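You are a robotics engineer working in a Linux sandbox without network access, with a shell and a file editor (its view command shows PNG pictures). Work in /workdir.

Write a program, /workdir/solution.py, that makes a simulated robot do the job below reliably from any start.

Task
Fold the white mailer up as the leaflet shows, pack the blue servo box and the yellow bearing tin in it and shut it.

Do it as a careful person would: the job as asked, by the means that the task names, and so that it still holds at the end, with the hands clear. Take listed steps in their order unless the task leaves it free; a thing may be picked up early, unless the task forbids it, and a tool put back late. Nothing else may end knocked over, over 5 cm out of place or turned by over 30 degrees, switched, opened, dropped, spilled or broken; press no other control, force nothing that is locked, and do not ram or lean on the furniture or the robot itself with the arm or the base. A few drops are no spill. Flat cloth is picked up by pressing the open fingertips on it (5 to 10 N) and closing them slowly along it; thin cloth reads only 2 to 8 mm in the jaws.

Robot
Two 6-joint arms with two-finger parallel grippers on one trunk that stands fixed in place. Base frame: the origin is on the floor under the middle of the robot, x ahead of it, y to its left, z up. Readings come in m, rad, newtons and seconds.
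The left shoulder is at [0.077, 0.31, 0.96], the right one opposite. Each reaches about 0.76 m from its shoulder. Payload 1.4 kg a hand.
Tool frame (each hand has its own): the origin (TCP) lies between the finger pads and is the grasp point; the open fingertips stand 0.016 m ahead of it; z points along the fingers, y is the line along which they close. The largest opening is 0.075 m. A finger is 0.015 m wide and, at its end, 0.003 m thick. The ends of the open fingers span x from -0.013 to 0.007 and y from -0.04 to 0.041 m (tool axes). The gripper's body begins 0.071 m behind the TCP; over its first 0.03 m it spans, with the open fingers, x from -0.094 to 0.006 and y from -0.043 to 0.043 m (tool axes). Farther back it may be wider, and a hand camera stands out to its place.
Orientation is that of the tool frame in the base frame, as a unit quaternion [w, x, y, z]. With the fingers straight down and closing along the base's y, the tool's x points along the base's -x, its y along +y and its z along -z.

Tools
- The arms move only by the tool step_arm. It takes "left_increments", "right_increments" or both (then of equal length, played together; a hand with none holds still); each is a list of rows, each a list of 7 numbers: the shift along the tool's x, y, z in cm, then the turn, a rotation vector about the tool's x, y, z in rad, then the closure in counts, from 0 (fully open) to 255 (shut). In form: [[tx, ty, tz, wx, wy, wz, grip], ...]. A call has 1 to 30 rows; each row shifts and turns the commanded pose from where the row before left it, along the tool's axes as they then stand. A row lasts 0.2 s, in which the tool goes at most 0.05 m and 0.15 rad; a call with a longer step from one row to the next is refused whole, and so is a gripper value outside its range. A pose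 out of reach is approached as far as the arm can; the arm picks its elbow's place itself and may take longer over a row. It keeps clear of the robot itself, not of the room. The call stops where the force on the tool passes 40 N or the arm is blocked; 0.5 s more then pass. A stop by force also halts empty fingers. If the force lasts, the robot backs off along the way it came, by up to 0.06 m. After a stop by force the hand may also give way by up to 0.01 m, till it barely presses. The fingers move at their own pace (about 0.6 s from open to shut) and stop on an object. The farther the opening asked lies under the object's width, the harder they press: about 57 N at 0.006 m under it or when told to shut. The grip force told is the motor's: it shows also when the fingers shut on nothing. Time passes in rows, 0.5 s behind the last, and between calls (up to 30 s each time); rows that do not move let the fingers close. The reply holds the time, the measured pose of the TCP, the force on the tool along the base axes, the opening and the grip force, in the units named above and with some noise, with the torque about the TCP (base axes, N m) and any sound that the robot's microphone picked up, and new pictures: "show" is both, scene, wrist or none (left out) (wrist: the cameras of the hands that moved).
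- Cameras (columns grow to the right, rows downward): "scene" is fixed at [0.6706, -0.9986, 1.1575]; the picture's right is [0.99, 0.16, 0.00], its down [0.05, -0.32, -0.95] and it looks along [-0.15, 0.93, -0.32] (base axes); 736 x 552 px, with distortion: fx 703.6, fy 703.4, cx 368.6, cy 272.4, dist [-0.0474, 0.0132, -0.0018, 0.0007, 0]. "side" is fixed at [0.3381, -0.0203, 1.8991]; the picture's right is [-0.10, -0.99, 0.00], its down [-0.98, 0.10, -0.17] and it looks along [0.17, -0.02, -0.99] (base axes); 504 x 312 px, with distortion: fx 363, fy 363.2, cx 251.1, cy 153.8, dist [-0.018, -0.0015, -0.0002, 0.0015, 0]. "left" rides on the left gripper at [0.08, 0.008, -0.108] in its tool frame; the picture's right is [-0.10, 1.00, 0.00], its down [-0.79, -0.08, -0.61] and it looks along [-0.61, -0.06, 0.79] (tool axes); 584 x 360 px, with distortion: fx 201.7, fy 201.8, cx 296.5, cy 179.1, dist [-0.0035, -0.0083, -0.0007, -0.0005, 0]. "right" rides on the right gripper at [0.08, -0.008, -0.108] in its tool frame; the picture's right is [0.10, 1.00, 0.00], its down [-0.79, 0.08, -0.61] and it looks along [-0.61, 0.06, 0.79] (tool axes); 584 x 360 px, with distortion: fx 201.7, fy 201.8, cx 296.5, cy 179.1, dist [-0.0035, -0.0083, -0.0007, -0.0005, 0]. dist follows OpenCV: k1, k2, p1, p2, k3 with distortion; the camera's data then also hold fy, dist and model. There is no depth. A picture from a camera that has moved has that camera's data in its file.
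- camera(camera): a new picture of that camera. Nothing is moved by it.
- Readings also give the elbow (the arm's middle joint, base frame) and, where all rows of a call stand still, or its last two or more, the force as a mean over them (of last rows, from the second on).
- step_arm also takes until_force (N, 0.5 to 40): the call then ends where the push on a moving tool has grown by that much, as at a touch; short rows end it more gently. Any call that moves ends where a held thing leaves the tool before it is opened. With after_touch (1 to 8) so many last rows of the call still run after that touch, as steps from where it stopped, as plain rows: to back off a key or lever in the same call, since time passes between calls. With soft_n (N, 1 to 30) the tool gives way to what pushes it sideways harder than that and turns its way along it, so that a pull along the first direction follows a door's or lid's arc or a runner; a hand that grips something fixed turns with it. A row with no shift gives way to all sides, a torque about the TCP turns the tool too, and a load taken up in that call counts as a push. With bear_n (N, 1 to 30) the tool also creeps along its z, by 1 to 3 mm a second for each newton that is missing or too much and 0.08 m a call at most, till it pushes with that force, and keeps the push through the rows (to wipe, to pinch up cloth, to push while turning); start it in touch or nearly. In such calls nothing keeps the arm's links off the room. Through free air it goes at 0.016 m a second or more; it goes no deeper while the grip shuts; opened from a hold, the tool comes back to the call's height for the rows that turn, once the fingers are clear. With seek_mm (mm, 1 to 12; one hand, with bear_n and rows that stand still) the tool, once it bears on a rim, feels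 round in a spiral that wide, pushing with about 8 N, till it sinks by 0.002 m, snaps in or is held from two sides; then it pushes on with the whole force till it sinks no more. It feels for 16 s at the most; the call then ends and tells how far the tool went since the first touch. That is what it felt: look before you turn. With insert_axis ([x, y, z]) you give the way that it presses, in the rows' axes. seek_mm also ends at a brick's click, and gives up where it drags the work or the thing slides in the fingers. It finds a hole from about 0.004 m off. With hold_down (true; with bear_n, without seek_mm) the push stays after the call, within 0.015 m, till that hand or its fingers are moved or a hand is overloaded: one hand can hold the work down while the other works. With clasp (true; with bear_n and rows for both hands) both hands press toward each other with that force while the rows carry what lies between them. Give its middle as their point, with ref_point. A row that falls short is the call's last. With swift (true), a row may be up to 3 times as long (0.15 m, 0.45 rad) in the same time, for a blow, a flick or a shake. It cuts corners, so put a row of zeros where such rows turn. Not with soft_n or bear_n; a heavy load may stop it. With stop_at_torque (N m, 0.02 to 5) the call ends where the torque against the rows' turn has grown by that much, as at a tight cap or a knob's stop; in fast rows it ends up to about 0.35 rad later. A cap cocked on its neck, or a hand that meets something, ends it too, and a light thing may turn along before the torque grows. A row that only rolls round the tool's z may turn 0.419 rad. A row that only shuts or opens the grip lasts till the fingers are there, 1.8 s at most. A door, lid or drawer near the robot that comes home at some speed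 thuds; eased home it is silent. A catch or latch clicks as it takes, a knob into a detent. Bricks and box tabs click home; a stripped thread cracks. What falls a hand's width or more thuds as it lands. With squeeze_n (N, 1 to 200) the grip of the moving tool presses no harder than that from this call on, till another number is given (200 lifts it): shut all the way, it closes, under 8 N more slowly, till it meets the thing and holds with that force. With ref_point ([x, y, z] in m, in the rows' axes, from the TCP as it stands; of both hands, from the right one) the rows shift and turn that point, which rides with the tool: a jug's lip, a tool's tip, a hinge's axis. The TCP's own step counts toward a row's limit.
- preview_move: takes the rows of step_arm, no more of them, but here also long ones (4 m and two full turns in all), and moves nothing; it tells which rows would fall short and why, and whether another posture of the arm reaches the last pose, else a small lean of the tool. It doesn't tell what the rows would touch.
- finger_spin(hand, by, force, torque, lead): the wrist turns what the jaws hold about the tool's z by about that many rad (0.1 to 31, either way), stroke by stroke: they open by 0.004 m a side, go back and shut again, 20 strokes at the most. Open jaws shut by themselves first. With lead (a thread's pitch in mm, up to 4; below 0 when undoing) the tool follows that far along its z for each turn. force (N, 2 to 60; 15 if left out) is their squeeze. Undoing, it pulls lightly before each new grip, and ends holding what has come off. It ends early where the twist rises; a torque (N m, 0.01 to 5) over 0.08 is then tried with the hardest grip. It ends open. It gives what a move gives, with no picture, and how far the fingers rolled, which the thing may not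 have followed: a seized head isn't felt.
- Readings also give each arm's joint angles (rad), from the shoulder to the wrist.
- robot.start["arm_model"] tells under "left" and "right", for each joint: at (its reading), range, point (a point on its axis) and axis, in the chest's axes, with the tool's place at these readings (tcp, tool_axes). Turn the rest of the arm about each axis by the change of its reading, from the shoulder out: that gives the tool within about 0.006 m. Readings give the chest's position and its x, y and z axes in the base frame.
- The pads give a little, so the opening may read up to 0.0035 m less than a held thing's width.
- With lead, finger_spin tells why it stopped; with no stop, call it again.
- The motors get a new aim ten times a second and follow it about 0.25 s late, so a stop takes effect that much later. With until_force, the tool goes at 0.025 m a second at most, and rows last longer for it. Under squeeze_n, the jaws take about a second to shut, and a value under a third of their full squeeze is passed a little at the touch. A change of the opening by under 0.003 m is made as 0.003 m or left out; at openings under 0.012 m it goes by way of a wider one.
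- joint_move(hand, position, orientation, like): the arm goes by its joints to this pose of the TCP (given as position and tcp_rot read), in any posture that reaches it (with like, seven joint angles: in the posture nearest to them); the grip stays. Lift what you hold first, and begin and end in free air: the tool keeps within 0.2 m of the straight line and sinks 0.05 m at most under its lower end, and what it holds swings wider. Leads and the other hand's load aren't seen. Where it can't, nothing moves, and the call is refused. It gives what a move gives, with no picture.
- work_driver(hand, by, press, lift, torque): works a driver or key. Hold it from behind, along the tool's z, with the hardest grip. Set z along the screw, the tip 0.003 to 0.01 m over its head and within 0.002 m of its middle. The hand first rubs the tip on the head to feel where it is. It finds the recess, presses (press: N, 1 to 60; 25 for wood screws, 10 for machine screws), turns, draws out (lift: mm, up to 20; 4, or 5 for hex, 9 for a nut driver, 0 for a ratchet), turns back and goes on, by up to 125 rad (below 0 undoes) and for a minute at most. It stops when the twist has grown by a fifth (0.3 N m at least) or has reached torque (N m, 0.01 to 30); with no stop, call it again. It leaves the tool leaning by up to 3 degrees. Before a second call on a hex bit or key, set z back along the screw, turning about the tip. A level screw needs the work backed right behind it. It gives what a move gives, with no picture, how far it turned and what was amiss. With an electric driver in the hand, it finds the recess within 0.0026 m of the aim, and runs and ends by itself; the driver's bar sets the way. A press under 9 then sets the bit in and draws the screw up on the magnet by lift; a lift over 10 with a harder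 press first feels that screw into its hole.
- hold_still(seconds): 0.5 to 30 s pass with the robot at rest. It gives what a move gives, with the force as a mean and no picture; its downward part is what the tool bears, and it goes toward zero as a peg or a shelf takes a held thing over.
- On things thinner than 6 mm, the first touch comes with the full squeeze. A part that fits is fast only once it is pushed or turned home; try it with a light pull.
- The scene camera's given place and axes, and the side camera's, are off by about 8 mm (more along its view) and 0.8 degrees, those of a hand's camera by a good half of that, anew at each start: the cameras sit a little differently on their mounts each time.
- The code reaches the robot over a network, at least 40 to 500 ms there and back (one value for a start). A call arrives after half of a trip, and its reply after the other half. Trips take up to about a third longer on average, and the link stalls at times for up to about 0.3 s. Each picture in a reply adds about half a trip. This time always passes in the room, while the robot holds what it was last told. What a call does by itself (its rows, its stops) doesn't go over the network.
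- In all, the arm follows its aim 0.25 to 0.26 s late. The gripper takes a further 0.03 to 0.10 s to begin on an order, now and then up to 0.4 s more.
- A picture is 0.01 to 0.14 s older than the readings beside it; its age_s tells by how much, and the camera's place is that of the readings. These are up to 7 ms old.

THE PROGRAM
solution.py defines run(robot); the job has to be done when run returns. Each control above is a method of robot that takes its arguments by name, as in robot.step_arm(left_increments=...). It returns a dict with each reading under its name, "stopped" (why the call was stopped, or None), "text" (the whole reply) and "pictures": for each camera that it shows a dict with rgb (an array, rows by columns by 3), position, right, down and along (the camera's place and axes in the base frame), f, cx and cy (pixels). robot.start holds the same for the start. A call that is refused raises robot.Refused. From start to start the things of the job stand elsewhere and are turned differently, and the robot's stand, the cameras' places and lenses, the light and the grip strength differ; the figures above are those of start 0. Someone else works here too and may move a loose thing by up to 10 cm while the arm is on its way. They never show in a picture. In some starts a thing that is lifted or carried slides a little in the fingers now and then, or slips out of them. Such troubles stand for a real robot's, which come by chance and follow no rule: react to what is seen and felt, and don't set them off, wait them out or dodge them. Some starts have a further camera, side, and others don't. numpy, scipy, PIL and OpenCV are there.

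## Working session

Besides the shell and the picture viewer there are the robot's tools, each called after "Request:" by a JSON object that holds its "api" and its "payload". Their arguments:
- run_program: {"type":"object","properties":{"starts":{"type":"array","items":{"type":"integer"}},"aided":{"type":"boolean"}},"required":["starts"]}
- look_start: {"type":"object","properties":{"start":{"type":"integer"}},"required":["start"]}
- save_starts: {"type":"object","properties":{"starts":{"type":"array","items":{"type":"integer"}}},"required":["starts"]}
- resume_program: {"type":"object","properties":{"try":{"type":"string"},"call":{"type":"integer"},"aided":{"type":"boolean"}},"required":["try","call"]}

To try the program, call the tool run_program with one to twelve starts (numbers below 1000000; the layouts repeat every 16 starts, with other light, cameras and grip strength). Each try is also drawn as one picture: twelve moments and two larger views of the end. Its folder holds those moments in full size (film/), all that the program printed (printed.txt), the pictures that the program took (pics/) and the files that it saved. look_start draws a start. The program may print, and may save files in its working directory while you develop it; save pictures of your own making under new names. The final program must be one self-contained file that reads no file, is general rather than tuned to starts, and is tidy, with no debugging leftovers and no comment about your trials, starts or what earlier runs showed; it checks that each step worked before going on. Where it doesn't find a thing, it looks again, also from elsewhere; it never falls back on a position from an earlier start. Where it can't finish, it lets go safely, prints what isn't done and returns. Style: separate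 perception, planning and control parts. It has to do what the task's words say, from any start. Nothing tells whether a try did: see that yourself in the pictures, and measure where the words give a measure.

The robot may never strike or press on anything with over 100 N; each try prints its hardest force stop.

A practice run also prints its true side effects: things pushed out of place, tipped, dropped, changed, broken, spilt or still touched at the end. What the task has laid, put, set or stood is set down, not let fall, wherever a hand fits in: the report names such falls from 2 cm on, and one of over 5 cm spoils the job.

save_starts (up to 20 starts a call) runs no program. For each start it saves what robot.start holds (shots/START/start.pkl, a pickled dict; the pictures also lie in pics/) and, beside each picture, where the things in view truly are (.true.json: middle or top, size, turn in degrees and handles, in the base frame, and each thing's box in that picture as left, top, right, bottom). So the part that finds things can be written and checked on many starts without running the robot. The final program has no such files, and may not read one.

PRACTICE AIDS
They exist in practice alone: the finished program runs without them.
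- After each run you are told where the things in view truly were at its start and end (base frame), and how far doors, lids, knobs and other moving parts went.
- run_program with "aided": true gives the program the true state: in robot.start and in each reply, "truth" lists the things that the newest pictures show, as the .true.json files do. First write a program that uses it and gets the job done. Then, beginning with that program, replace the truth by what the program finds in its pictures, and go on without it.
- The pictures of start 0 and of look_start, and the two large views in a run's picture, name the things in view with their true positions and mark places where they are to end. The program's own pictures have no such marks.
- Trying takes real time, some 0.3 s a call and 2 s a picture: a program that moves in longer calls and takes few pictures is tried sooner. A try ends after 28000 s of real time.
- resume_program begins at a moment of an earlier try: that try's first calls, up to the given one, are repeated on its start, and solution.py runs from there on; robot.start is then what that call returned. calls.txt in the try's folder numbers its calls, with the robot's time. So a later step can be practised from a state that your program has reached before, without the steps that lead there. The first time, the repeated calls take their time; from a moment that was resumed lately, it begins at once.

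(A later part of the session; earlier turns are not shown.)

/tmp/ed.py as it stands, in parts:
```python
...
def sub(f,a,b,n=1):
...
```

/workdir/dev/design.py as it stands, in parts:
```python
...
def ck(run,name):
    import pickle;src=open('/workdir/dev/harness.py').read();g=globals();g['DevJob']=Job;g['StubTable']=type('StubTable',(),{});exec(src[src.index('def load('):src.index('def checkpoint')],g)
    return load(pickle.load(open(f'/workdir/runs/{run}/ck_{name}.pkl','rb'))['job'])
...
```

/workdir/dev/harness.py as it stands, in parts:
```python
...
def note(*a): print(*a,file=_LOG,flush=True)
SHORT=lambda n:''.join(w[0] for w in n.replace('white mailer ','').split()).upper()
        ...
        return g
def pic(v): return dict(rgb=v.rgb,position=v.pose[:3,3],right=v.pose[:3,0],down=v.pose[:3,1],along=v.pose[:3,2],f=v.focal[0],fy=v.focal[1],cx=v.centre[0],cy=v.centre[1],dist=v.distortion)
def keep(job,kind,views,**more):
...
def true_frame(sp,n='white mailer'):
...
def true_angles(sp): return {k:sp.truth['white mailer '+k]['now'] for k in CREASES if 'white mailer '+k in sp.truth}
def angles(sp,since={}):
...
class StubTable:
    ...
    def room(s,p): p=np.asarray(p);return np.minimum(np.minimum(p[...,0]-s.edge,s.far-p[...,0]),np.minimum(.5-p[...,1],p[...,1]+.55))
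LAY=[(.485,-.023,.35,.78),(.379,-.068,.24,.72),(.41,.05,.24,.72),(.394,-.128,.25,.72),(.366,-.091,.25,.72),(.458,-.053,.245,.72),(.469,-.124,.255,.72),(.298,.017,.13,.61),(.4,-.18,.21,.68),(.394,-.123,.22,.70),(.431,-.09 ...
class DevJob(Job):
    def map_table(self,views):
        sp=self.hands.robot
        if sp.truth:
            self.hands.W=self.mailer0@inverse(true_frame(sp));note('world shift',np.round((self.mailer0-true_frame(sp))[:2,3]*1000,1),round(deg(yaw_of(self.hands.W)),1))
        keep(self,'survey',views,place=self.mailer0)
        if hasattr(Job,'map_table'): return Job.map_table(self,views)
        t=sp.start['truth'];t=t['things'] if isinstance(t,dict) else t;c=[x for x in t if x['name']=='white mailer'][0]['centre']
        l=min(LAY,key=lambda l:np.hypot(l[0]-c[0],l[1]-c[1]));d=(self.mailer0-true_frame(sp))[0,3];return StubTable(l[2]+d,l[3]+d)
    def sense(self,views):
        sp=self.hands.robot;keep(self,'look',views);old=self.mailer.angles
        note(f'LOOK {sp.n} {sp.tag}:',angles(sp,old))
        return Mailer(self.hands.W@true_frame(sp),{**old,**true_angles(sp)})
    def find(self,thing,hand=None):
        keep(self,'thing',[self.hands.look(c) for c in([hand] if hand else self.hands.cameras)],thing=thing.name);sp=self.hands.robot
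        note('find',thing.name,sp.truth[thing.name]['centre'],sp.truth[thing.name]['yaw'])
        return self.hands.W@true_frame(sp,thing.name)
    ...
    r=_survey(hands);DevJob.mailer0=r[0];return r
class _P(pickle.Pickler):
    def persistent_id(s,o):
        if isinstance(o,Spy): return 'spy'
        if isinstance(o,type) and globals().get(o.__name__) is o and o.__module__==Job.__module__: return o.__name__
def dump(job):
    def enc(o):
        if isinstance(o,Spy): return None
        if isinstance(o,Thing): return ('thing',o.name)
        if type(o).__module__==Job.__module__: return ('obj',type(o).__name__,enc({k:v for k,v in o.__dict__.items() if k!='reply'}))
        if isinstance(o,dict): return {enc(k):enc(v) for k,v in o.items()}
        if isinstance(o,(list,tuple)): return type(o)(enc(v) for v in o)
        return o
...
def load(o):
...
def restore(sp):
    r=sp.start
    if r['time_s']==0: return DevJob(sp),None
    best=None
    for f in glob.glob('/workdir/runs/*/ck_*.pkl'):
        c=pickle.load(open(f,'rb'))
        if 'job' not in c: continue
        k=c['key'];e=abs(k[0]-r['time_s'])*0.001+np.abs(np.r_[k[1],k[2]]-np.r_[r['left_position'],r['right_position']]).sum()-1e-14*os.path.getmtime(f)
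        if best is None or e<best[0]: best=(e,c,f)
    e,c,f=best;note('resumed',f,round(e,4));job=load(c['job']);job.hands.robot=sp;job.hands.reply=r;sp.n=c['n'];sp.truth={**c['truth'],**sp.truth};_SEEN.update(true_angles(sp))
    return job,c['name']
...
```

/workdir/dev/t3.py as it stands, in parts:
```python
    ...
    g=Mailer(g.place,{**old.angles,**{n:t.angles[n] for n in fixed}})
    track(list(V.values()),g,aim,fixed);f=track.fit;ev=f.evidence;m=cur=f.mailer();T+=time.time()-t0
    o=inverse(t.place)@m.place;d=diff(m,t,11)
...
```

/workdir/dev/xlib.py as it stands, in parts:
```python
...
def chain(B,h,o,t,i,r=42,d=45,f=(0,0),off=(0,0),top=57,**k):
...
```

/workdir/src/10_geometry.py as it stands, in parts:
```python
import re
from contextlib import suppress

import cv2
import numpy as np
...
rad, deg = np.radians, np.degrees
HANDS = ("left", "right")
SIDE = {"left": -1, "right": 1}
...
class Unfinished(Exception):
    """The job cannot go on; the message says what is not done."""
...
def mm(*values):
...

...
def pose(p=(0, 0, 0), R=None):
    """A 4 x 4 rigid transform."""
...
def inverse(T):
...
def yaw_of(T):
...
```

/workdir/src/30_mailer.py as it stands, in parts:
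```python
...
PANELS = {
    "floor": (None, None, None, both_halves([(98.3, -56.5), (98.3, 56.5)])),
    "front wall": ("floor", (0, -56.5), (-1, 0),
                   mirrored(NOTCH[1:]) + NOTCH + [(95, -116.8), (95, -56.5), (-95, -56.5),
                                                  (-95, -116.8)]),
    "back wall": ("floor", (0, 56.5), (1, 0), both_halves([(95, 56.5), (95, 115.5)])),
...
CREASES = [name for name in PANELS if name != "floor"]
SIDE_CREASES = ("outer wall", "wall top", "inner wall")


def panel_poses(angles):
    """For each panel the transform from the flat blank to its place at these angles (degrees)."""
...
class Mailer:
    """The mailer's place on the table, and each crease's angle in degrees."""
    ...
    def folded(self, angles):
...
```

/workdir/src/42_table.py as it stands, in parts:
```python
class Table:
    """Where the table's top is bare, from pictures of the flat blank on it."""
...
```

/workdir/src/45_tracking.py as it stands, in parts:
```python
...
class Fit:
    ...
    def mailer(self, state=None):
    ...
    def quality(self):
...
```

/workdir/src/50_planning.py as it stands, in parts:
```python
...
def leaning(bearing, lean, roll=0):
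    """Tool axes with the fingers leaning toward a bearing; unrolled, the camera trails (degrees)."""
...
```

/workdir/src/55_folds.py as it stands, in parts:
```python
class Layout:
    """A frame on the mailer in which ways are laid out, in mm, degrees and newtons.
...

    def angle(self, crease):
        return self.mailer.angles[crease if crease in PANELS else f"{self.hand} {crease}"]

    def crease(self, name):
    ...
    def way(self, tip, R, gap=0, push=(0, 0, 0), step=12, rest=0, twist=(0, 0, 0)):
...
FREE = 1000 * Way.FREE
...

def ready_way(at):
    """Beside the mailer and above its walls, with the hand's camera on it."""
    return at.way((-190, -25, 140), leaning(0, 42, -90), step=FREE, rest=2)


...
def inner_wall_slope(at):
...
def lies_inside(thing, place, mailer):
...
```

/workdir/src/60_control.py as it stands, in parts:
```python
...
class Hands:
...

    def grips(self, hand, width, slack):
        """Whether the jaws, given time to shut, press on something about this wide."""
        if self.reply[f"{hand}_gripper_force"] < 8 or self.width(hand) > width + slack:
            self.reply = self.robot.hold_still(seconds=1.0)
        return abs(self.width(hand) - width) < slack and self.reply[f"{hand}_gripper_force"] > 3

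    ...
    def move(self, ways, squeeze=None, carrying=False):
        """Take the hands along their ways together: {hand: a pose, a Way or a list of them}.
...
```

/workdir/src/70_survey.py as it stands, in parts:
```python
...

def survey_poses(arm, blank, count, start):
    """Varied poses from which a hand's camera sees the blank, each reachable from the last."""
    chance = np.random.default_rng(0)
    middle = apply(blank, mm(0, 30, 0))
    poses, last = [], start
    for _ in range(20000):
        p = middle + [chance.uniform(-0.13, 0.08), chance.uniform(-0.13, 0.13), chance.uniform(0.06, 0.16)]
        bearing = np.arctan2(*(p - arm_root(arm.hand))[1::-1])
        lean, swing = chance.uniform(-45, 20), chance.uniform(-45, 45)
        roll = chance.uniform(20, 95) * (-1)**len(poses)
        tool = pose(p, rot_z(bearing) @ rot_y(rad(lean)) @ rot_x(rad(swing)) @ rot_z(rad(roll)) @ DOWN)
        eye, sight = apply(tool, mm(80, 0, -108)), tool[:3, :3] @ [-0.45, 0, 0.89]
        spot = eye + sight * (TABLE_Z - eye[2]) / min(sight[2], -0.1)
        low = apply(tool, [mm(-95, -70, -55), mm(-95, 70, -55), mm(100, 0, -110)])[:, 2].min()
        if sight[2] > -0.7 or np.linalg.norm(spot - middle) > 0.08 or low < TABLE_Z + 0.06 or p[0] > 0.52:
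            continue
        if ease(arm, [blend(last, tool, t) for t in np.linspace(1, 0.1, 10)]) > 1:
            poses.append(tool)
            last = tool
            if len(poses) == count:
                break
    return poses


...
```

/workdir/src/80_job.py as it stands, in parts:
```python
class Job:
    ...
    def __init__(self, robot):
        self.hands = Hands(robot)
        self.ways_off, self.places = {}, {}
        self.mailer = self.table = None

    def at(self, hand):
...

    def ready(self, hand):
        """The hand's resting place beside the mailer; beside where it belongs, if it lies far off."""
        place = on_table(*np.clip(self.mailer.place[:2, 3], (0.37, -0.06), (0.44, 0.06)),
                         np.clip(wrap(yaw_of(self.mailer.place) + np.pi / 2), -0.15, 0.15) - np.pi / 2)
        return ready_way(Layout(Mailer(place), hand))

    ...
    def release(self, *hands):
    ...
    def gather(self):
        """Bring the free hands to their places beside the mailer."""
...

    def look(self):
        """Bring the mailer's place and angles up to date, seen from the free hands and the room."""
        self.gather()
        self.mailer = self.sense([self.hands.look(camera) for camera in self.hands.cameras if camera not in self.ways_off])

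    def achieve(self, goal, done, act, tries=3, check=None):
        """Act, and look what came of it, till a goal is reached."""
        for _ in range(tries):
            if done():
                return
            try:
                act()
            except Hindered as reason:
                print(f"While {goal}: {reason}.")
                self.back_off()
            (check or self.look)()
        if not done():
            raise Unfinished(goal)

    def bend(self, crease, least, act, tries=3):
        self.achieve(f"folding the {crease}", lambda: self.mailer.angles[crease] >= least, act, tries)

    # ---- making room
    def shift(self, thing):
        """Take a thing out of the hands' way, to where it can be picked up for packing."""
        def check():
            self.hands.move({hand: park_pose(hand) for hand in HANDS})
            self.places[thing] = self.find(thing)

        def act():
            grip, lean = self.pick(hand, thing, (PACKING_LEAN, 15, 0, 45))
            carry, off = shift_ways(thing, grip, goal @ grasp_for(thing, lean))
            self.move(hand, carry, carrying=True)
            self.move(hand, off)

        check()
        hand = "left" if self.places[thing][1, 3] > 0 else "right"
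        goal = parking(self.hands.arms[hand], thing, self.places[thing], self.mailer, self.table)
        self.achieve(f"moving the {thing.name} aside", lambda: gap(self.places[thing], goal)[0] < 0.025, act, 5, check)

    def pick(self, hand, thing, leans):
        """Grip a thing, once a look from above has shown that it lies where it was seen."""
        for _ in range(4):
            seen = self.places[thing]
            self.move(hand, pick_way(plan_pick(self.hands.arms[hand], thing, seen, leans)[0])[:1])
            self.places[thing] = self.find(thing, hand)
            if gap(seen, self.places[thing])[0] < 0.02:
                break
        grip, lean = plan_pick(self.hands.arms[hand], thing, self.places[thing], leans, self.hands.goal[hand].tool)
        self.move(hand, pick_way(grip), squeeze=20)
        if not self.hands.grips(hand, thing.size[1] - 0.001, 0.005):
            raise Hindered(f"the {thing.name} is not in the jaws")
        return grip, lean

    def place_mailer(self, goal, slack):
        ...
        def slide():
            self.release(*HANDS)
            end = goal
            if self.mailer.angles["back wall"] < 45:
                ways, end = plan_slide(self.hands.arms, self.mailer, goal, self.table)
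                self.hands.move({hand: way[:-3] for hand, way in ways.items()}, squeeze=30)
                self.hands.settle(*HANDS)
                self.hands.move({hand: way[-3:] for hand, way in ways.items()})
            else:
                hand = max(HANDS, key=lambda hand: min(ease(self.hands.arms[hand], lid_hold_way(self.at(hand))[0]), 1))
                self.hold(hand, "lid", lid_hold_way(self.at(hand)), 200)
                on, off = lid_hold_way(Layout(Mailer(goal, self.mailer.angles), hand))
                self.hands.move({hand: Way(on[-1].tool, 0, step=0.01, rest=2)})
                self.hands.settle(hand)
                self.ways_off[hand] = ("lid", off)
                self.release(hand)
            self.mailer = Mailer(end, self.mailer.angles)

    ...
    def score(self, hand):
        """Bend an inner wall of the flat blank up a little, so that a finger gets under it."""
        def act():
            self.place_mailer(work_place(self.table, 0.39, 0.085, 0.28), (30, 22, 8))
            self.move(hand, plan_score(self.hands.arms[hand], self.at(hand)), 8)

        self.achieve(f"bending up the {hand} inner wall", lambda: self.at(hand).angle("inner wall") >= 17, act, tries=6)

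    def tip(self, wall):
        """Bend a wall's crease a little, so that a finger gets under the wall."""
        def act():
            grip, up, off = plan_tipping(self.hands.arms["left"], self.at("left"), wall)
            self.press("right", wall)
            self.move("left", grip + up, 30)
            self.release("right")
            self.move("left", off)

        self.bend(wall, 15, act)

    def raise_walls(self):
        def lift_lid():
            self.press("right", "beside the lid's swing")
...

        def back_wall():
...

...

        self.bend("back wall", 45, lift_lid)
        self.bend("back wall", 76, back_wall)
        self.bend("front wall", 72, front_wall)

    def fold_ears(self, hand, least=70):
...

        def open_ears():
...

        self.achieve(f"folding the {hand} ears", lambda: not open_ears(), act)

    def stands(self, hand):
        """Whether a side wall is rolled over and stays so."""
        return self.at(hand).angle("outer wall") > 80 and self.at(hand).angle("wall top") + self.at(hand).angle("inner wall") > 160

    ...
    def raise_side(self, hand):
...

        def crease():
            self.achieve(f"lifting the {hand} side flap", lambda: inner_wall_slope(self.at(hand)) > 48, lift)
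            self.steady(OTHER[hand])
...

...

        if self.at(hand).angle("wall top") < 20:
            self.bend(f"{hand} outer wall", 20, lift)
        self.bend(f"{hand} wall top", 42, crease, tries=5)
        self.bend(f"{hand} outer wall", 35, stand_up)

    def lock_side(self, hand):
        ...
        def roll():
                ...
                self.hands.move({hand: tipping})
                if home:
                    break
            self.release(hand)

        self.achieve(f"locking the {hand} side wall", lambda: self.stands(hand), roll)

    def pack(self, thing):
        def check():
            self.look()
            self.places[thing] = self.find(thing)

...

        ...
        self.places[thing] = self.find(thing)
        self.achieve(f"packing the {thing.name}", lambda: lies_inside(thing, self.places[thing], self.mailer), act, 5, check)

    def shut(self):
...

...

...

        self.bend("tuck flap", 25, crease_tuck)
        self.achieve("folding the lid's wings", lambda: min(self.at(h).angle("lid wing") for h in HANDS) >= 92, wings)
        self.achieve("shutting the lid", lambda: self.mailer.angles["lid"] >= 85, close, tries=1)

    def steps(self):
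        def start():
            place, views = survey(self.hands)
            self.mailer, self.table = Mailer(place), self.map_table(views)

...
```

```bash
cd /workdir/dev; python3 - <<'E'
from ed import *
J='80_job.py'
sub(J,'''        self.ways_off, self.places = {}, {}
        self.mailer = self.table = None
''','''        self.ways_off, self.places = {}, {}
        self.mailer = self.table = self.views = None
''')
sub(J,'''    def look(self):
        """Bring the mailer's place and angles up to date, seen from the free hands and the room."""
        self.gather()
        self.mailer = self.sense([self.hands.look(camera) for camera in self.hands.cameras if camera not in self.ways_off])

    def achieve(self, goal, done, act, tries=3, check=None):
        """Act, and look what came of it, till a goal is reached."""
''','''    def pictures(self):
        """What the room's cameras and those of the free hands show."""
        self.views = [self.hands.look(camera) for camera in self.hands.cameras if camera not in self.ways_off]
        return self.views

    def other_pictures(self):
        """What the cameras show from one pair of other poses after another."""
        self.release(*HANDS)
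        for vantage in (lambda hand: self.ready(hand, nearer=75), park_pose, lookout_pose):
            with suppress(Hindered):
                self.hands.move({hand: vantage(hand) for hand in HANDS})
                self.hands.pause()
                yield self.pictures()

    def look(self, aim=None):
        """Bring the mailer's place and angles up to date, after an action that aimed at some angles."""
        self.gather()
        locked = [crease for hand in HANDS if self.stands(hand) for crease in self.at(hand).named(LOCKED) if hand in crease]
        for views in chain([self.pictures()], self.other_pictures()):
            if mailer := track(views, self.mailer, aim or {}, locked):
                self.mailer = mailer
                return
        raise Unfinished("finding the mailer again")

    def find(self, thing, views):
        """Bring a thing's place up to date from these pictures, or else from others."""
        for views in chain([views], self.other_pictures()):
            if (place := find_thing(views, thing, self.mailer)) is not None:
                self.places[thing] = place
                return
        raise Unfinished(f"finding the {thing.name}")

    def achieve(self, goal, done, act, aim=None, tries=3, check=None):
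        """Act, and look what came of it, till a goal is reached."""
''')
sub(J,'''            (check or self.look)()
''','''            check() if check else self.look(aim)
''')
sub(J,'''    def bend(self, crease, least, act, tries=3):
        self.achieve(f"folding the {crease}", lambda: self.mailer.angles[crease] >= least, act, tries)
''','''    def bend(self, crease, least, act, aim, tries=3):
        self.achieve(f"folding the {crease}", lambda: self.mailer.angles[crease] >= least, act, aim, tries)
''')
sub(J,'''    def ready(self, hand):''','''    def ready(self, hand, nearer=0):''')
sub(J,'ready_way(Layout(Mailer(place), hand))','ready_way(Layout(Mailer(place), hand), nearer)')
sub('55_folds.py','''def ready_way(at):''','''def ready_way(at, nearer=0):''')
sub('55_folds.py','at.way((-190, -25, 140), leaning(0, 42, -90), step=FREE, rest=2)','at.way((nearer - 190, -25 - nearer / 4, 140 + nearer / 4), leaning(0, 42 - nearer / 10, -90), step=FREE, rest=2)')
sub('55_folds.py','''    def angle(self, crease):
        return self.mailer.angles[crease if crease in PANELS else f"{self.hand} {crease}"]
''','''    def named(self, angles):
        """These angles, with the creases of this hand's side under their full names."""
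        return {name if name in self.mailer.angles else f"{self.hand} {name}": angle for name, angle in angles.items()}

    def angle(self, crease):
        return self.mailer.angles[crease if crease in PANELS else f"{self.hand} {crease}"]
''')
sub('30_mailer.py','''SIDE_CREASES = ("outer wall", "wall top", "inner wall")
''','''SIDE_CREASES = ("outer wall", "wall top", "inner wall")
LOCKED = {"outer wall": 90, "wall top": 83, "inner wall": 98, "front ear": 90, "back ear": 90,
          "front wall": 89, "back wall": 89}
''')
sub('70_survey.py','''def survey_poses(''','''def lookout_pose(hand):
    return pose((0.44, -0.33 * SIDE[hand], 0.98), leaning(0, 15))


def survey_poses(''')
sub('60_control.py','''    def grips(self''','''    def pause(self, seconds=0.5):
        self.reply = self.robot.hold_still(seconds=seconds)

    def grips(self''')
sub('60_control.py','''            self.reply = self.robot.hold_still(seconds=1.0)
''','''            self.pause(1.0)
''')
sub('10_geometry.py','from contextlib import suppress\n','from contextlib import suppress\nfrom itertools import chain\n')
sub(J,'''            self.places[thing] = self.find(thing)

        def act():
            grip, lean''','''            self.find(thing, self.pictures())

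        def act():
            grip, lean''')
sub(J,'< 0.025, act, 5, check)','< 0.03, act, tries=5, check=check)')
sub(J,'''            self.places[thing] = self.find(thing, hand)
''','''            self.find(thing, [self.hands.look(hand)])
''')
sub(J,'>= 17, act, tries=6)','>= 16, act,\n                     {f"{hand} inner wall": 23}, tries=6)')
sub(J,'self.bend(wall, 15, act)','self.bend(wall, 15, act, {wall: 22, "tilt": 22 * (wall == "back wall")})')
sub(J,'''        self.bend("back wall", 45, lift_lid)
        self.bend("back wall", 76, back_wall)
        self.bend("front wall", 72, front_wall)''','''        self.bend("back wall", 45, lift_lid, {"back wall": 54, "tilt": 0, "left lid wing": 20})
        self.bend("back wall", 76, back_wall, {"back wall": 84, "tilt": 0, "left back ear": -15, "right back ear": -15})
        self.bend("front wall", 72, front_wall, {"front wall": 80, "left front ear": -15, "right front ear": -15})''')
sub(J,'lambda: not open_ears(), act)','lambda: not open_ears(), act,\n                     self.at(hand).named({"front ear": 81, "back ear": 83}))')
sub(J,'''        return self.at(hand).angle("outer wall") > 80 and self.at(hand).angle("wall top") + self.at(hand).angle("inner wall") > 160''','''        return self.at(hand).angle("outer wall") > 76 and inner_wall_slope(self.at(hand)) > 245''')
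sub(J,'> 48, lift)','> 48, lift, lifted)')
sub(J,'''        if self.at(hand).angle("wall top") < 20:
            self.bend(f"{hand} outer wall", 20, lift)
        self.bend(f"{hand} wall top", 42, crease, tries=5)
        self.bend(f"{hand} outer wall", 35, stand_up)''','''        named = self.at(hand).named
        lifted = named({"outer wall": 32})
        if self.at(hand).angle("wall top") < 20:
            self.bend(f"{hand} outer wall", 20, lift, lifted)
        self.bend(f"{hand} wall top", 40, crease, named({"outer wall": 10, "wall top": 49}), tries=5)
        self.bend(f"{hand} outer wall", 35, stand_up, named({"outer wall": 45}))''')
sub(J,'''                if home:
                    break
            self.release(hand)

        self.achieve(f"locking the {hand} side wall", lambda: self.stands(hand), roll)''','''                if home:
                    break
            self.release(hand)
            if home:
                self.mailer = self.mailer.folded(locked)

        locked = self.at(hand).named(LOCKED)
        self.achieve(f"locking the {hand} side wall", lambda: self.stands(hand), roll, locked)
        self.mailer = self.mailer.folded(locked)''')
sub(J,'''            self.places[thing] = self.find(thing)

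        def act():
            self.keep''','''            self.find(thing, self.views)

        def act():
            self.keep''')
sub(J,'''        self.release(*HANDS)
        self.places[thing] = self.find(thing)
        self.achieve(f"packing the {thing.name}", lambda: lies_inside(thing, self.places[thing], self.mailer), act, 5, check)''','''        self.achieve(f"packing the {thing.name}", lambda: lies_inside(thing, self.places[thing], self.mailer), act,
                     tries=5, check=check)''')
sub(J,'self.bend("tuck flap", 25, crease_tuck)','self.bend("tuck flap", 25, crease_tuck, {"tuck flap": 36})')
sub(J,'>= 92, wings)','>= 85, wings,\n                     {"left lid wing": 172, "right lid wing": 103})')
sub(J,'>= 85, close, tries=1)','>= 85, close,\n                     {"lid": 90, "tuck flap": 88, "left lid wing": 100}, tries=1)')
sub(J,'self.map_table(views)','Table(views, place)')
h=open('harness.py').read()
a=h.index('class DevJob');b=h.index('class _P(')
h=h[:a]+'''DevJob=Job
def tmailer(job):
    sp=job.hands.robot;t=sp.truth['white mailer'].get('tilt',0);t=t if t>2 else 0
    return Mailer(job.hands.W@true_frame(sp)@pose(mm(0,-56.5*(1-np.cos(rad(t))),0)),{**true_angles(sp),'tilt':t})
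_track=track
def track(views,before,aim,fixed=()):
    job=CFG['job'];sp=job.hands.robot;keep(job,'look',views,aim=dict(aim),fixed=list(fixed));t0=time.time()
    m=_track(views,before,aim,fixed);f=track.fit;e=f.mailer();SHOTS[-1]['found']=(e.place,e.angles,f.quality())
    txt=f'LOOK {sp.n} [{len(SHOTS)-1}] q{f.quality():.2f} '+' '.join(f'{SHORT(n)}={v:.0f}' for n,v in e.angles.items() if abs(v-before.angles[n])>5)+f' @{e.place[0,3]*1000:.0f},{e.place[1,3]*1000:.0f},{deg(yaw_of(e.place)):.0f}'
    if sp.truth:
        t=tmailer(job);o=inverse(t.place)@e.place
        bad=' '.join(f'{SHORT(n)}:{t.angles[n]:.0f}>{v:.0f}' for n,v in e.angles.items() if abs(v-t.angles[n])>11)
        if abs(o[:2,3]).max()>.004 or abs(yaw_of(o))>rad(1.7): bad+=f' place{o[0,3]*1000:.0f},{o[1,3]*1000:.0f},{deg(yaw_of(o)):.1f}'
        txt+=' ERR '+bad if bad else ''
    note(txt+(f' {time.time()-t0:.0f}s' if time.time()-t0>40 else ''));return m
_ft=find_thing
def find_thing(views,thing,mailer):
    job=CFG['job'];sp=job.hands.robot;keep(job,'thing',views,thing=thing.name);p=_ft(views,thing,mailer);txt=f'find {thing.name[0]} [{len(SHOTS)-1}] '
    if p is None: txt+='NONE'
    else:
        txt+=f'{p[0,3]*1000:.0f},{p[1,3]*1000:.0f}'
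        if thing.name in sp.truth: o=inverse(job.hands.W@true_frame(sp,thing.name))@p;txt+=f' off {np.linalg.norm(o[:2,3])*1000:.0f}'
    note(txt);return p
_survey=survey
def survey(hands):
    r=_survey(hands);sp=hands.robot
    if sp.truth: hands.W=r[0]@inverse(true_frame(sp));note('world shift',np.round((r[0]-true_frame(sp))[:2,3]*1000,1),round(deg(yaw_of(hands.W)),1))
    keep(CFG['job'],'survey',r[1],place=r[0]);return r
'''+h[b:]
h=h.replace("f=track.fit","f=track.fit").replace("if k!='reply'}","if k not in('reply','views')}")
h=h.replace("job=load(c['job']);","job=load(c['job']);job.mailer=Mailer(job.mailer.place,job.mailer.angles);job.views=None;")
h=h.replace("rgb=v.rgb,","rgb=v.rgb,shown=np.packbits(v.shown),")
open('harness.py','w').write(h)
E
cat /tmp/o1 /tmp/o2 | cut -c5-150; cat sm seg
```

```text
#!/usr/bin/env python3
"dev/sm N : one-paragraph summary of the last N runs"
import sys,glob,re
ds=sorted(glob.glob('/workdir/runs/*'),key=lambda d:int(d.split('/')[-1].split('_')[0]));last=ds[-1].split('/')[-1].split('_')[0]
ds=[d for d in ds if d.split('/')[-1].split('_')[0]==(sys.argv[1] if len(sys.argv)>1 else last)]
for d in ds:
    L=open(d+'/log.txt').read().split('\n');out=[];looks=[]
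    for l in L:
        l=re.sub(r'\s+',' ',l).strip()
        if l.startswith('LOOK'): looks.append(l.split()[2].rstrip(':'))
        elif l.startswith('=='):
            cnt=[]
            for k in looks:
                if cnt and cnt[-1][0]==k: cnt[-1][1]+=1
                else: cnt.append([k,1])
            out.append(f"{l.split()[1]}@{l.split()[3]}({len(looks)})");looks=[]
        elif l.startswith('#') and 'click' not in l and 'left the tool' not in l: out.append('['+re.sub(r'stopped in |approached as far as the arm can: |the force on the tool passed its limit at ','',l)[:95]+']')
        elif l.startswith('END') or 'Unfinished:' in l or 'Error' in l or 'Hindered:' in l: out.append('\n   '+l[:190])
    print('##',d.split('/')[-1],' '.join(out))
#!/bin/bash
# dev/seg run from to [width] [grep -v]
echo "## $1"; sed 's/  */ /g;s/\[ /[/g;s/stopped in //;s/; the commanded pose is now the measured one//;s/approached as far as the arm can: //' /workdir/runs/$1/log.txt | awk -v a="== $2" -v b="== $3" 'index($0,b)==1{p=0} p&&/^(Traceback|in |  File| raise|<run|END)/{p=0} p; index($0,a)==1{p=1}' | grep -v -E "${5:-gather|^find}" | awk '{m=match($0,/ @[-0-9,]+/); if(m){t=substr($0,RSTART,RLENGTH); if(t==last) sub(/ @[-0-9,]+/,""); last=t} print}' | cut -c1-${4:-140}
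```

```bash
ps aux | grep -c t3.py; cat /tmp/o1 | tail -80; echo ----; cat /tmp/o2 | tail -80; cd /workdir; wc -l src/*.py dev/harness.py; cat dev/x.py; cat dev/mk
```

```text
3
----
   122 src/10_geometry.py
   135 src/20_arm.py
   145 src/30_mailer.py
   203 src/40_perception.py
    94 src/42_table.py
   226 src/45_tracking.py
   168 src/50_planning.py
   494 src/55_folds.py
   180 src/60_control.py
    99 src/70_survey.py
   359 src/80_job.py
   130 dev/harness.py
  2355 total
CFG.update(verbose=True)
#!/bin/bash
# dev/mk [experiment.py] : build a development solution.py
cd /workdir; cat src/[0-9]*.py dev/harness.py $1 > solution.py; python3 -m py_compile solution.py
```

```bash
cd /workdir; cat src/80_job.py
```

```text
class Job:
    """The steps of the job, each checked by sight, touch or sound and tried again if it failed."""

    def __init__(self, robot):
        self.hands = Hands(robot)
        self.ways_off, self.places = {}, {}
        self.mailer = self.table = self.views = None

    def at(self, hand):
        return Layout(self.mailer, hand)

    def ready(self, hand, nearer=0):
        """The hand's resting place beside the mailer; beside where it belongs, if it lies far off."""
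        place = on_table(*np.clip(self.mailer.place[:2, 3], (0.37, -0.06), (0.44, 0.06)),
                         np.clip(wrap(yaw_of(self.mailer.place) + np.pi / 2), -0.15, 0.15) - np.pi / 2)
        return ready_way(Layout(Mailer(place), hand), nearer)

    def move(self, hand, way, squeeze=None, carrying=False):
        """Take a hand along a way, first off the mailer if it holds it."""
        off = self.ways_off.pop(hand)[1] if hand in self.ways_off else []
        self.hands.move({hand: off + way}, squeeze, carrying)

    def hold(self, hand, kind, ways, squeeze=None):
        """Put a hand on the mailer, unless it holds it in this way already."""
        if self.ways_off.get(hand, (None,))[0] != kind:
            self.move(hand, ways[0], squeeze)
            self.ways_off[hand] = (kind, ways[1])

    def press(self, hand, kind):
        self.hold(hand, kind, plan_hold(self.hands.arms[hand], self.at(hand), kind))

    def release(self, *hands):
        self.hands.move({hand: self.ways_off.pop(hand)[1] + [self.ready(hand)]
                         for hand in hands if hand in self.ways_off})

    def back_off(self):
        """Loosen the jaws and draw both hands back from whatever they touch."""
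        for hand in sorted(HANDS, key=lambda hand: hand in self.ways_off):
            here = Way(self.hands.tool(hand), min(self.hands.width(hand) + 0.02, OPENING), rest=2)
            ways = [[here, withdrawn(here, far, step=0.015), raised(withdrawn(here, far), 30)] for far in (70, 40, 15)]
            if hand in self.ways_off:
                ways.insert(0, self.ways_off.pop(hand)[1])
            for way in ways:
                try:
                    self.move(hand, way)
                    break
                except Hindered:
                    continue

    def gather(self):
        """Bring the free hands to their places beside the mailer."""
        for _ in range(2):
            try:
                free = [hand for hand in HANDS if hand not in self.ways_off]
                return self.hands.move({hand: [self.ready(hand).tool, self.ready(hand)] for hand in free})
            except Hindered:
                self.back_off()

    def pictures(self):
        """What the room's cameras and those of the free hands show."""
        self.views = [self.hands.look(camera) for camera in self.hands.cameras if camera not in self.ways_off]
        return self.views

    def other_pictures(self):
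        """What the cameras show from one pair of other poses after another."""
        self.release(*HANDS)
        for vantage in (lambda hand: self.ready(hand, nearer=75), park_pose, lookout_pose):
            with suppress(Hindered):
                self.hands.move({hand: vantage(hand) for hand in HANDS})
                self.hands.pause()
                yield self.pictures()

    def look(self, aim=None):
        """Bring the mailer's place and angles up to date, after an action that aimed at some angles."""
        self.gather()
        locked = [crease for hand in HANDS if self.stands(hand) for crease in self.at(hand).named(LOCKED) if hand in crease]
        for views in chain([self.pictures()], self.other_pictures()):
            if mailer := track(views, self.mailer, aim or {}, locked):
                self.mailer = mailer
                return
        raise Unfinished("finding the mailer again")

    def find(self, thing, views):
        """Bring a thing's place up to date from these pictures, or else from others."""
        for views in chain([views], self.other_pictures()):
            if (place := find_thing(views, thing, self.mailer)) is not None:
                self.places[thing] = place
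                return
        raise Unfinished(f"finding the {thing.name}")

    def achieve(self, goal, done, act, aim=None, tries=3, check=None):
        """Act, and look what came of it, till a goal is reached."""
        for _ in range(tries):
            if done():
                return
            try:
                act()
            except Hindered as reason:
                print(f"While {goal}: {reason}.")
                self.back_off()
            check() if check else self.look(aim)
        if not done():
            raise Unfinished(goal)

    def bend(self, crease, least, act, aim, tries=3):
        self.achieve(f"folding the {crease}", lambda: self.mailer.angles[crease] >= least, act, aim, tries)

    # ---- making room

    def shift(self, thing):
        """Take a thing out of the hands' way, to where it can be picked up for packing."""
        def check():
            self.hands.move({hand: park_pose(hand) for hand in HANDS})
            self.find(thing, self.pictures())

        def act():
            grip, lean = self.pick(hand, thing, (PACKING_LEAN, 15, 0, 45))
            carry, off = shift_ways(thing, grip, goal @ grasp_for(thing, lean))
            self.move(hand, carry, carrying=True)
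            self.move(hand, off)

        check()
        hand = "left" if self.places[thing][1, 3] > 0 else "right"
        goal = parking(self.hands.arms[hand], thing, self.places[thing], self.mailer, self.table)
        self.achieve(f"moving the {thing.name} aside", lambda: gap(self.places[thing], goal)[0] < 0.03, act, tries=5, check=check)

    def pick(self, hand, thing, leans):
        """Grip a thing, once a look from above has shown that it lies where it was seen."""
        for _ in range(4):
            seen = self.places[thing]
            self.move(hand, pick_way(plan_pick(self.hands.arms[hand], thing, seen, leans)[0])[:1])
            self.find(thing, [self.hands.look(hand)])
            if gap(seen, self.places[thing])[0] < 0.02:
                break
        grip, lean = plan_pick(self.hands.arms[hand], thing, self.places[thing], leans, self.hands.goal[hand].tool)
        self.move(hand, pick_way(grip), squeeze=20)
        if not self.hands.grips(hand, thing.size[1] - 0.001, 0.005):
            raise Hindered(f"the {thing.name} is not in the jaws")
        return grip, lean

    def place_mailer(self, goal, slack):
        """Slide the mailer to where the hands can work on it."""
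        def near():
            off = inverse(goal) @ self.mailer.place
            return (np.abs([*(1000 * off[:2, 3]), deg(yaw_of(off))]) < slack).all()

        def slide():
            self.release(*HANDS)
            end = goal
            if self.mailer.angles["back wall"] < 45:
                ways, end = plan_slide(self.hands.arms, self.mailer, goal, self.table)
                self.hands.move({hand: way[:-3] for hand, way in ways.items()}, squeeze=30)
                self.hands.settle(*HANDS)
                self.hands.move({hand: way[-3:] for hand, way in ways.items()})
            else:
                hand = max(HANDS, key=lambda hand: min(ease(self.hands.arms[hand], lid_hold_way(self.at(hand))[0]), 1))
                self.hold(hand, "lid", lid_hold_way(self.at(hand)), 200)
                on, off = lid_hold_way(Layout(Mailer(goal, self.mailer.angles), hand))
                self.hands.move({hand: Way(on[-1].tool, 0, step=0.01, rest=2)})
                self.hands.settle(hand)
                self.ways_off[hand] = ("lid", off)
                self.release(hand)
            self.mailer = Mailer(end, self.mailer.angles)

        self.achieve("sliding the mailer into reach", near, slide, tries=7)

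    def keep_in_reach(self):
        self.place_mailer(work_place(self.table, 0.405), (23, 22, 6))

    # ---- folding

    def score(self, hand):
        """Bend an inner wall of the flat blank up a little, so that a finger gets under it."""
        def act():
            self.place_mailer(work_place(self.table, 0.39, 0.085, 0.28), (30, 22, 8))
            self.move(hand, plan_score(self.hands.arms[hand], self.at(hand)), 8)

        self.achieve(f"bending up the {hand} inner wall", lambda: self.at(hand).angle("inner wall") >= 16, act,
                     {f"{hand} inner wall": 23}, tries=6)

    def tip(self, wall):
        """Bend a wall's crease a little, so that a finger gets under the wall."""
        def act():
            grip, up, off = plan_tipping(self.hands.arms["left"], self.at("left"), wall)
            self.press("right", wall)
            self.move("left", grip + up, 30)
            self.release("right")
            self.move("left", off)

        self.bend(wall, 15, act, {wall: 22, "tilt": 22 * (wall == "back wall")})

    def raise_walls(self):
        def lift_lid():
            self.press("right", "beside the lid's swing")
            self.move("left", lid_lift_way(self.at("left")))

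        def back_wall():
            if self.mailer.place[0, 3] < 0.345:
                self.place_mailer(work_place(self.table, 0.36), (14, 45, 12))
            self.press("right", "on the side flap")
            self.move("left", back_wall_way(self.at("left")))
            self.release("right")

        def front_wall():
            self.place_mailer(work_place(self.table, 0.41), (16, 13, 5))
            self.press("right", "behind the front wall's swing")
            self.move("left", plan_front_wall(self.hands.arms["left"], self.at("left")))

        self.bend("back wall", 45, lift_lid, {"back wall": 54, "tilt": 0, "left lid wing": 20})
        self.bend("back wall", 76, back_wall, {"back wall": 84, "tilt": 0, "left back ear": -15, "right back ear": -15})
        self.bend("front wall", 72, front_wall, {"front wall": 80, "left front ear": -15, "right front ear": -15})

    def fold_ears(self, hand, least=70):
        def act():
            self.steady(OTHER[hand])
            at = self.at(hand)
            for ear in open_ears():
                self.move(hand, ear_way(at, ear))

        def open_ears():
            return [ear for ear in ("front ear", "back ear") if self.at(hand).angle(ear) < least]

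        self.achieve(f"folding the {hand} ears", lambda: not open_ears(), act,
                     self.at(hand).named({"front ear": 81, "back ear": 83}))

    def stands(self, hand):
        """Whether a side wall is rolled over and stays so."""
        return self.at(hand).angle("outer wall") > 76 and inner_wall_slope(self.at(hand)) > 245

    def steady(self, hand):
        """Hold the mailer down with one hand while the other works."""
        self.keep_in_reach()
        self.release(OTHER[hand])
        if self.ways_off.get(hand, (None,))[0] != "behind the front wall's swing":
            self.press(hand, "on the floor")

    def raise_side(self, hand):
        """Bend the creases of an outer wall so that it stays half up, where the ears cannot jam it."""
        def lift():
            self.steady(OTHER[hand])
            self.move(hand, side_lift_way(self.at(hand)), 12)

        def crease():
            self.achieve(f"lifting the {hand} side flap", lambda: inner_wall_slope(self.at(hand)) > 48, lift, lifted)
            self.steady(OTHER[hand])
            grip, bending, off = ridge_crease_way(self.at(hand))
            self.move(hand, grip, 22)
            self.move(hand, bending + off, 50)

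        def stand_up():
            self.steady(OTHER[hand])
            self.move(hand, side_raise_way(self.at(hand)) + side_yield_way(self.at(hand)), 10)

        named = self.at(hand).named
        lifted = named({"outer wall": 32})
        if self.at(hand).angle("wall top") < 20:
            self.bend(f"{hand} outer wall", 20, lift, lifted)
        self.bend(f"{hand} wall top", 40, crease, named({"outer wall": 10, "wall top": 49}), tries=5)
        self.bend(f"{hand} outer wall", 35, stand_up, named({"outer wall": 45}))

    def lock_side(self, hand):
        """Roll an inner wall over the ears and work it down till both its tabs have clicked."""
        def roll():
            self.steady(OTHER[hand])
            at, self.hands.clicks = self.at(hand), 0
            if not self.stands(OTHER[hand]):
                self.move(hand, upright_way(at) + [self.ready(hand)])
            self.move(hand, side_raise_way(at) + side_roll_way(at), 10)
            squeezing, tipping = side_lock_way(at)
            self.ways_off[hand] = ("side wall", side_leave_way(at))
            for _ in range(9):
                home = self.hands.clicks >= 2
                self.hands.move({hand: squeezing}, 35)
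                if not self.hands.grips(hand, 3 * BOARD + 0.001, 0.004):
                    raise Hindered("the double wall is not in the jaws")
                self.release(OTHER[hand])
                self.hands.move({hand: tipping})
                if home:
                    break
            self.release(hand)
            if home:
                self.mailer = self.mailer.folded(locked)

        locked = self.at(hand).named(LOCKED)
        self.achieve(f"locking the {hand} side wall", lambda: self.stands(hand), roll, locked)
        self.mailer = self.mailer.folded(locked)

    def pack(self, thing):
        def check():
            self.look()
            self.find(thing, self.views)

        def act():
            self.keep_in_reach()
            self.release(*HANDS)
            hand = "left" if self.places[thing][1, 3] > self.mailer.place[1, 3] else "right"
            taken = [footprint(other, self.places[other], self.mailer) for other in THINGS if other is not thing]
            grip, _ = self.pick(hand, thing, (PACKING_LEAN, 20))
            carry, off = pack_ways(self.mailer, hand, thing, grip, free_slot(thing, np.vstack(taken)))
            self.move(hand, carry, carrying=True)
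            self.move(hand, off)

        self.achieve(f"packing the {thing.name}", lambda: lies_inside(thing, self.places[thing], self.mailer), act,
                     tries=5, check=check)

    def shut(self):
        def crease_tuck():
            self.keep_in_reach()
            self.hold("left", "lid", lid_hold_way(self.at("left")), 200)
            self.move("right", tuck_crease_way(self.at("right")), 200)

        def wings():
            self.hold("left", "lid", lid_hold_way(self.at("left")), 200)
            self.hold("right", "wing", wing_way(self.at("right")), 12)
            self.hold("left", "wing", wing_way(self.at("left")), 12)
            self.release("right")

        def close():
            self.hold("left", "wing", wing_way(self.at("left")), 12)
            self.move("right", tuck_way(self.at("right")), 10)
            self.release("left")
            self.move("right", shut_way(self.at("right")))

        self.bend("tuck flap", 25, crease_tuck, {"tuck flap": 36})
        self.achieve("folding the lid's wings", lambda: min(self.at(h).angle("lid wing") for h in HANDS) >= 85, wings,
                     {"left lid wing": 172, "right lid wing": 103})
        self.achieve("shutting the lid", lambda: self.mailer.angles["lid"] >= 85, close,
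                     {"lid": 90, "tuck flap": 88, "left lid wing": 100}, tries=1)

    def steps(self):
        def start():
            place, views = survey(self.hands)
            self.mailer, self.table = Mailer(place), Table(views, place)

        def prepare():
            for thing in THINGS:
                self.shift(thing)
            self.look()
            self.place_mailer(work_place(self.table, 0.39, 0.085, 0.28), (20, 10, 4))

        def score():
            self.score("right")
            self.score("left")

        def tip():
            self.tip("front wall")
            self.place_mailer(work_place(self.table, 0.39, behind=0.28), (20, 20, 6))
            self.tip("back wall")

        def pack():
            for thing in THINGS:
                self.pack(thing)

        return [("survey", start), ("prepare", prepare), ("score", score), ("tip", tip), ("walls", self.raise_walls),
                ("ears", lambda: [self.fold_ears(hand) for hand in HANDS]),
                ("sides", lambda: [self.raise_side(hand) for hand in ("right", "left")]),
                ("left", lambda: self.lock_side("left")), ("right", lambda: self.lock_side("right")), ("pack", pack), ("shut", self.shut)]
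```

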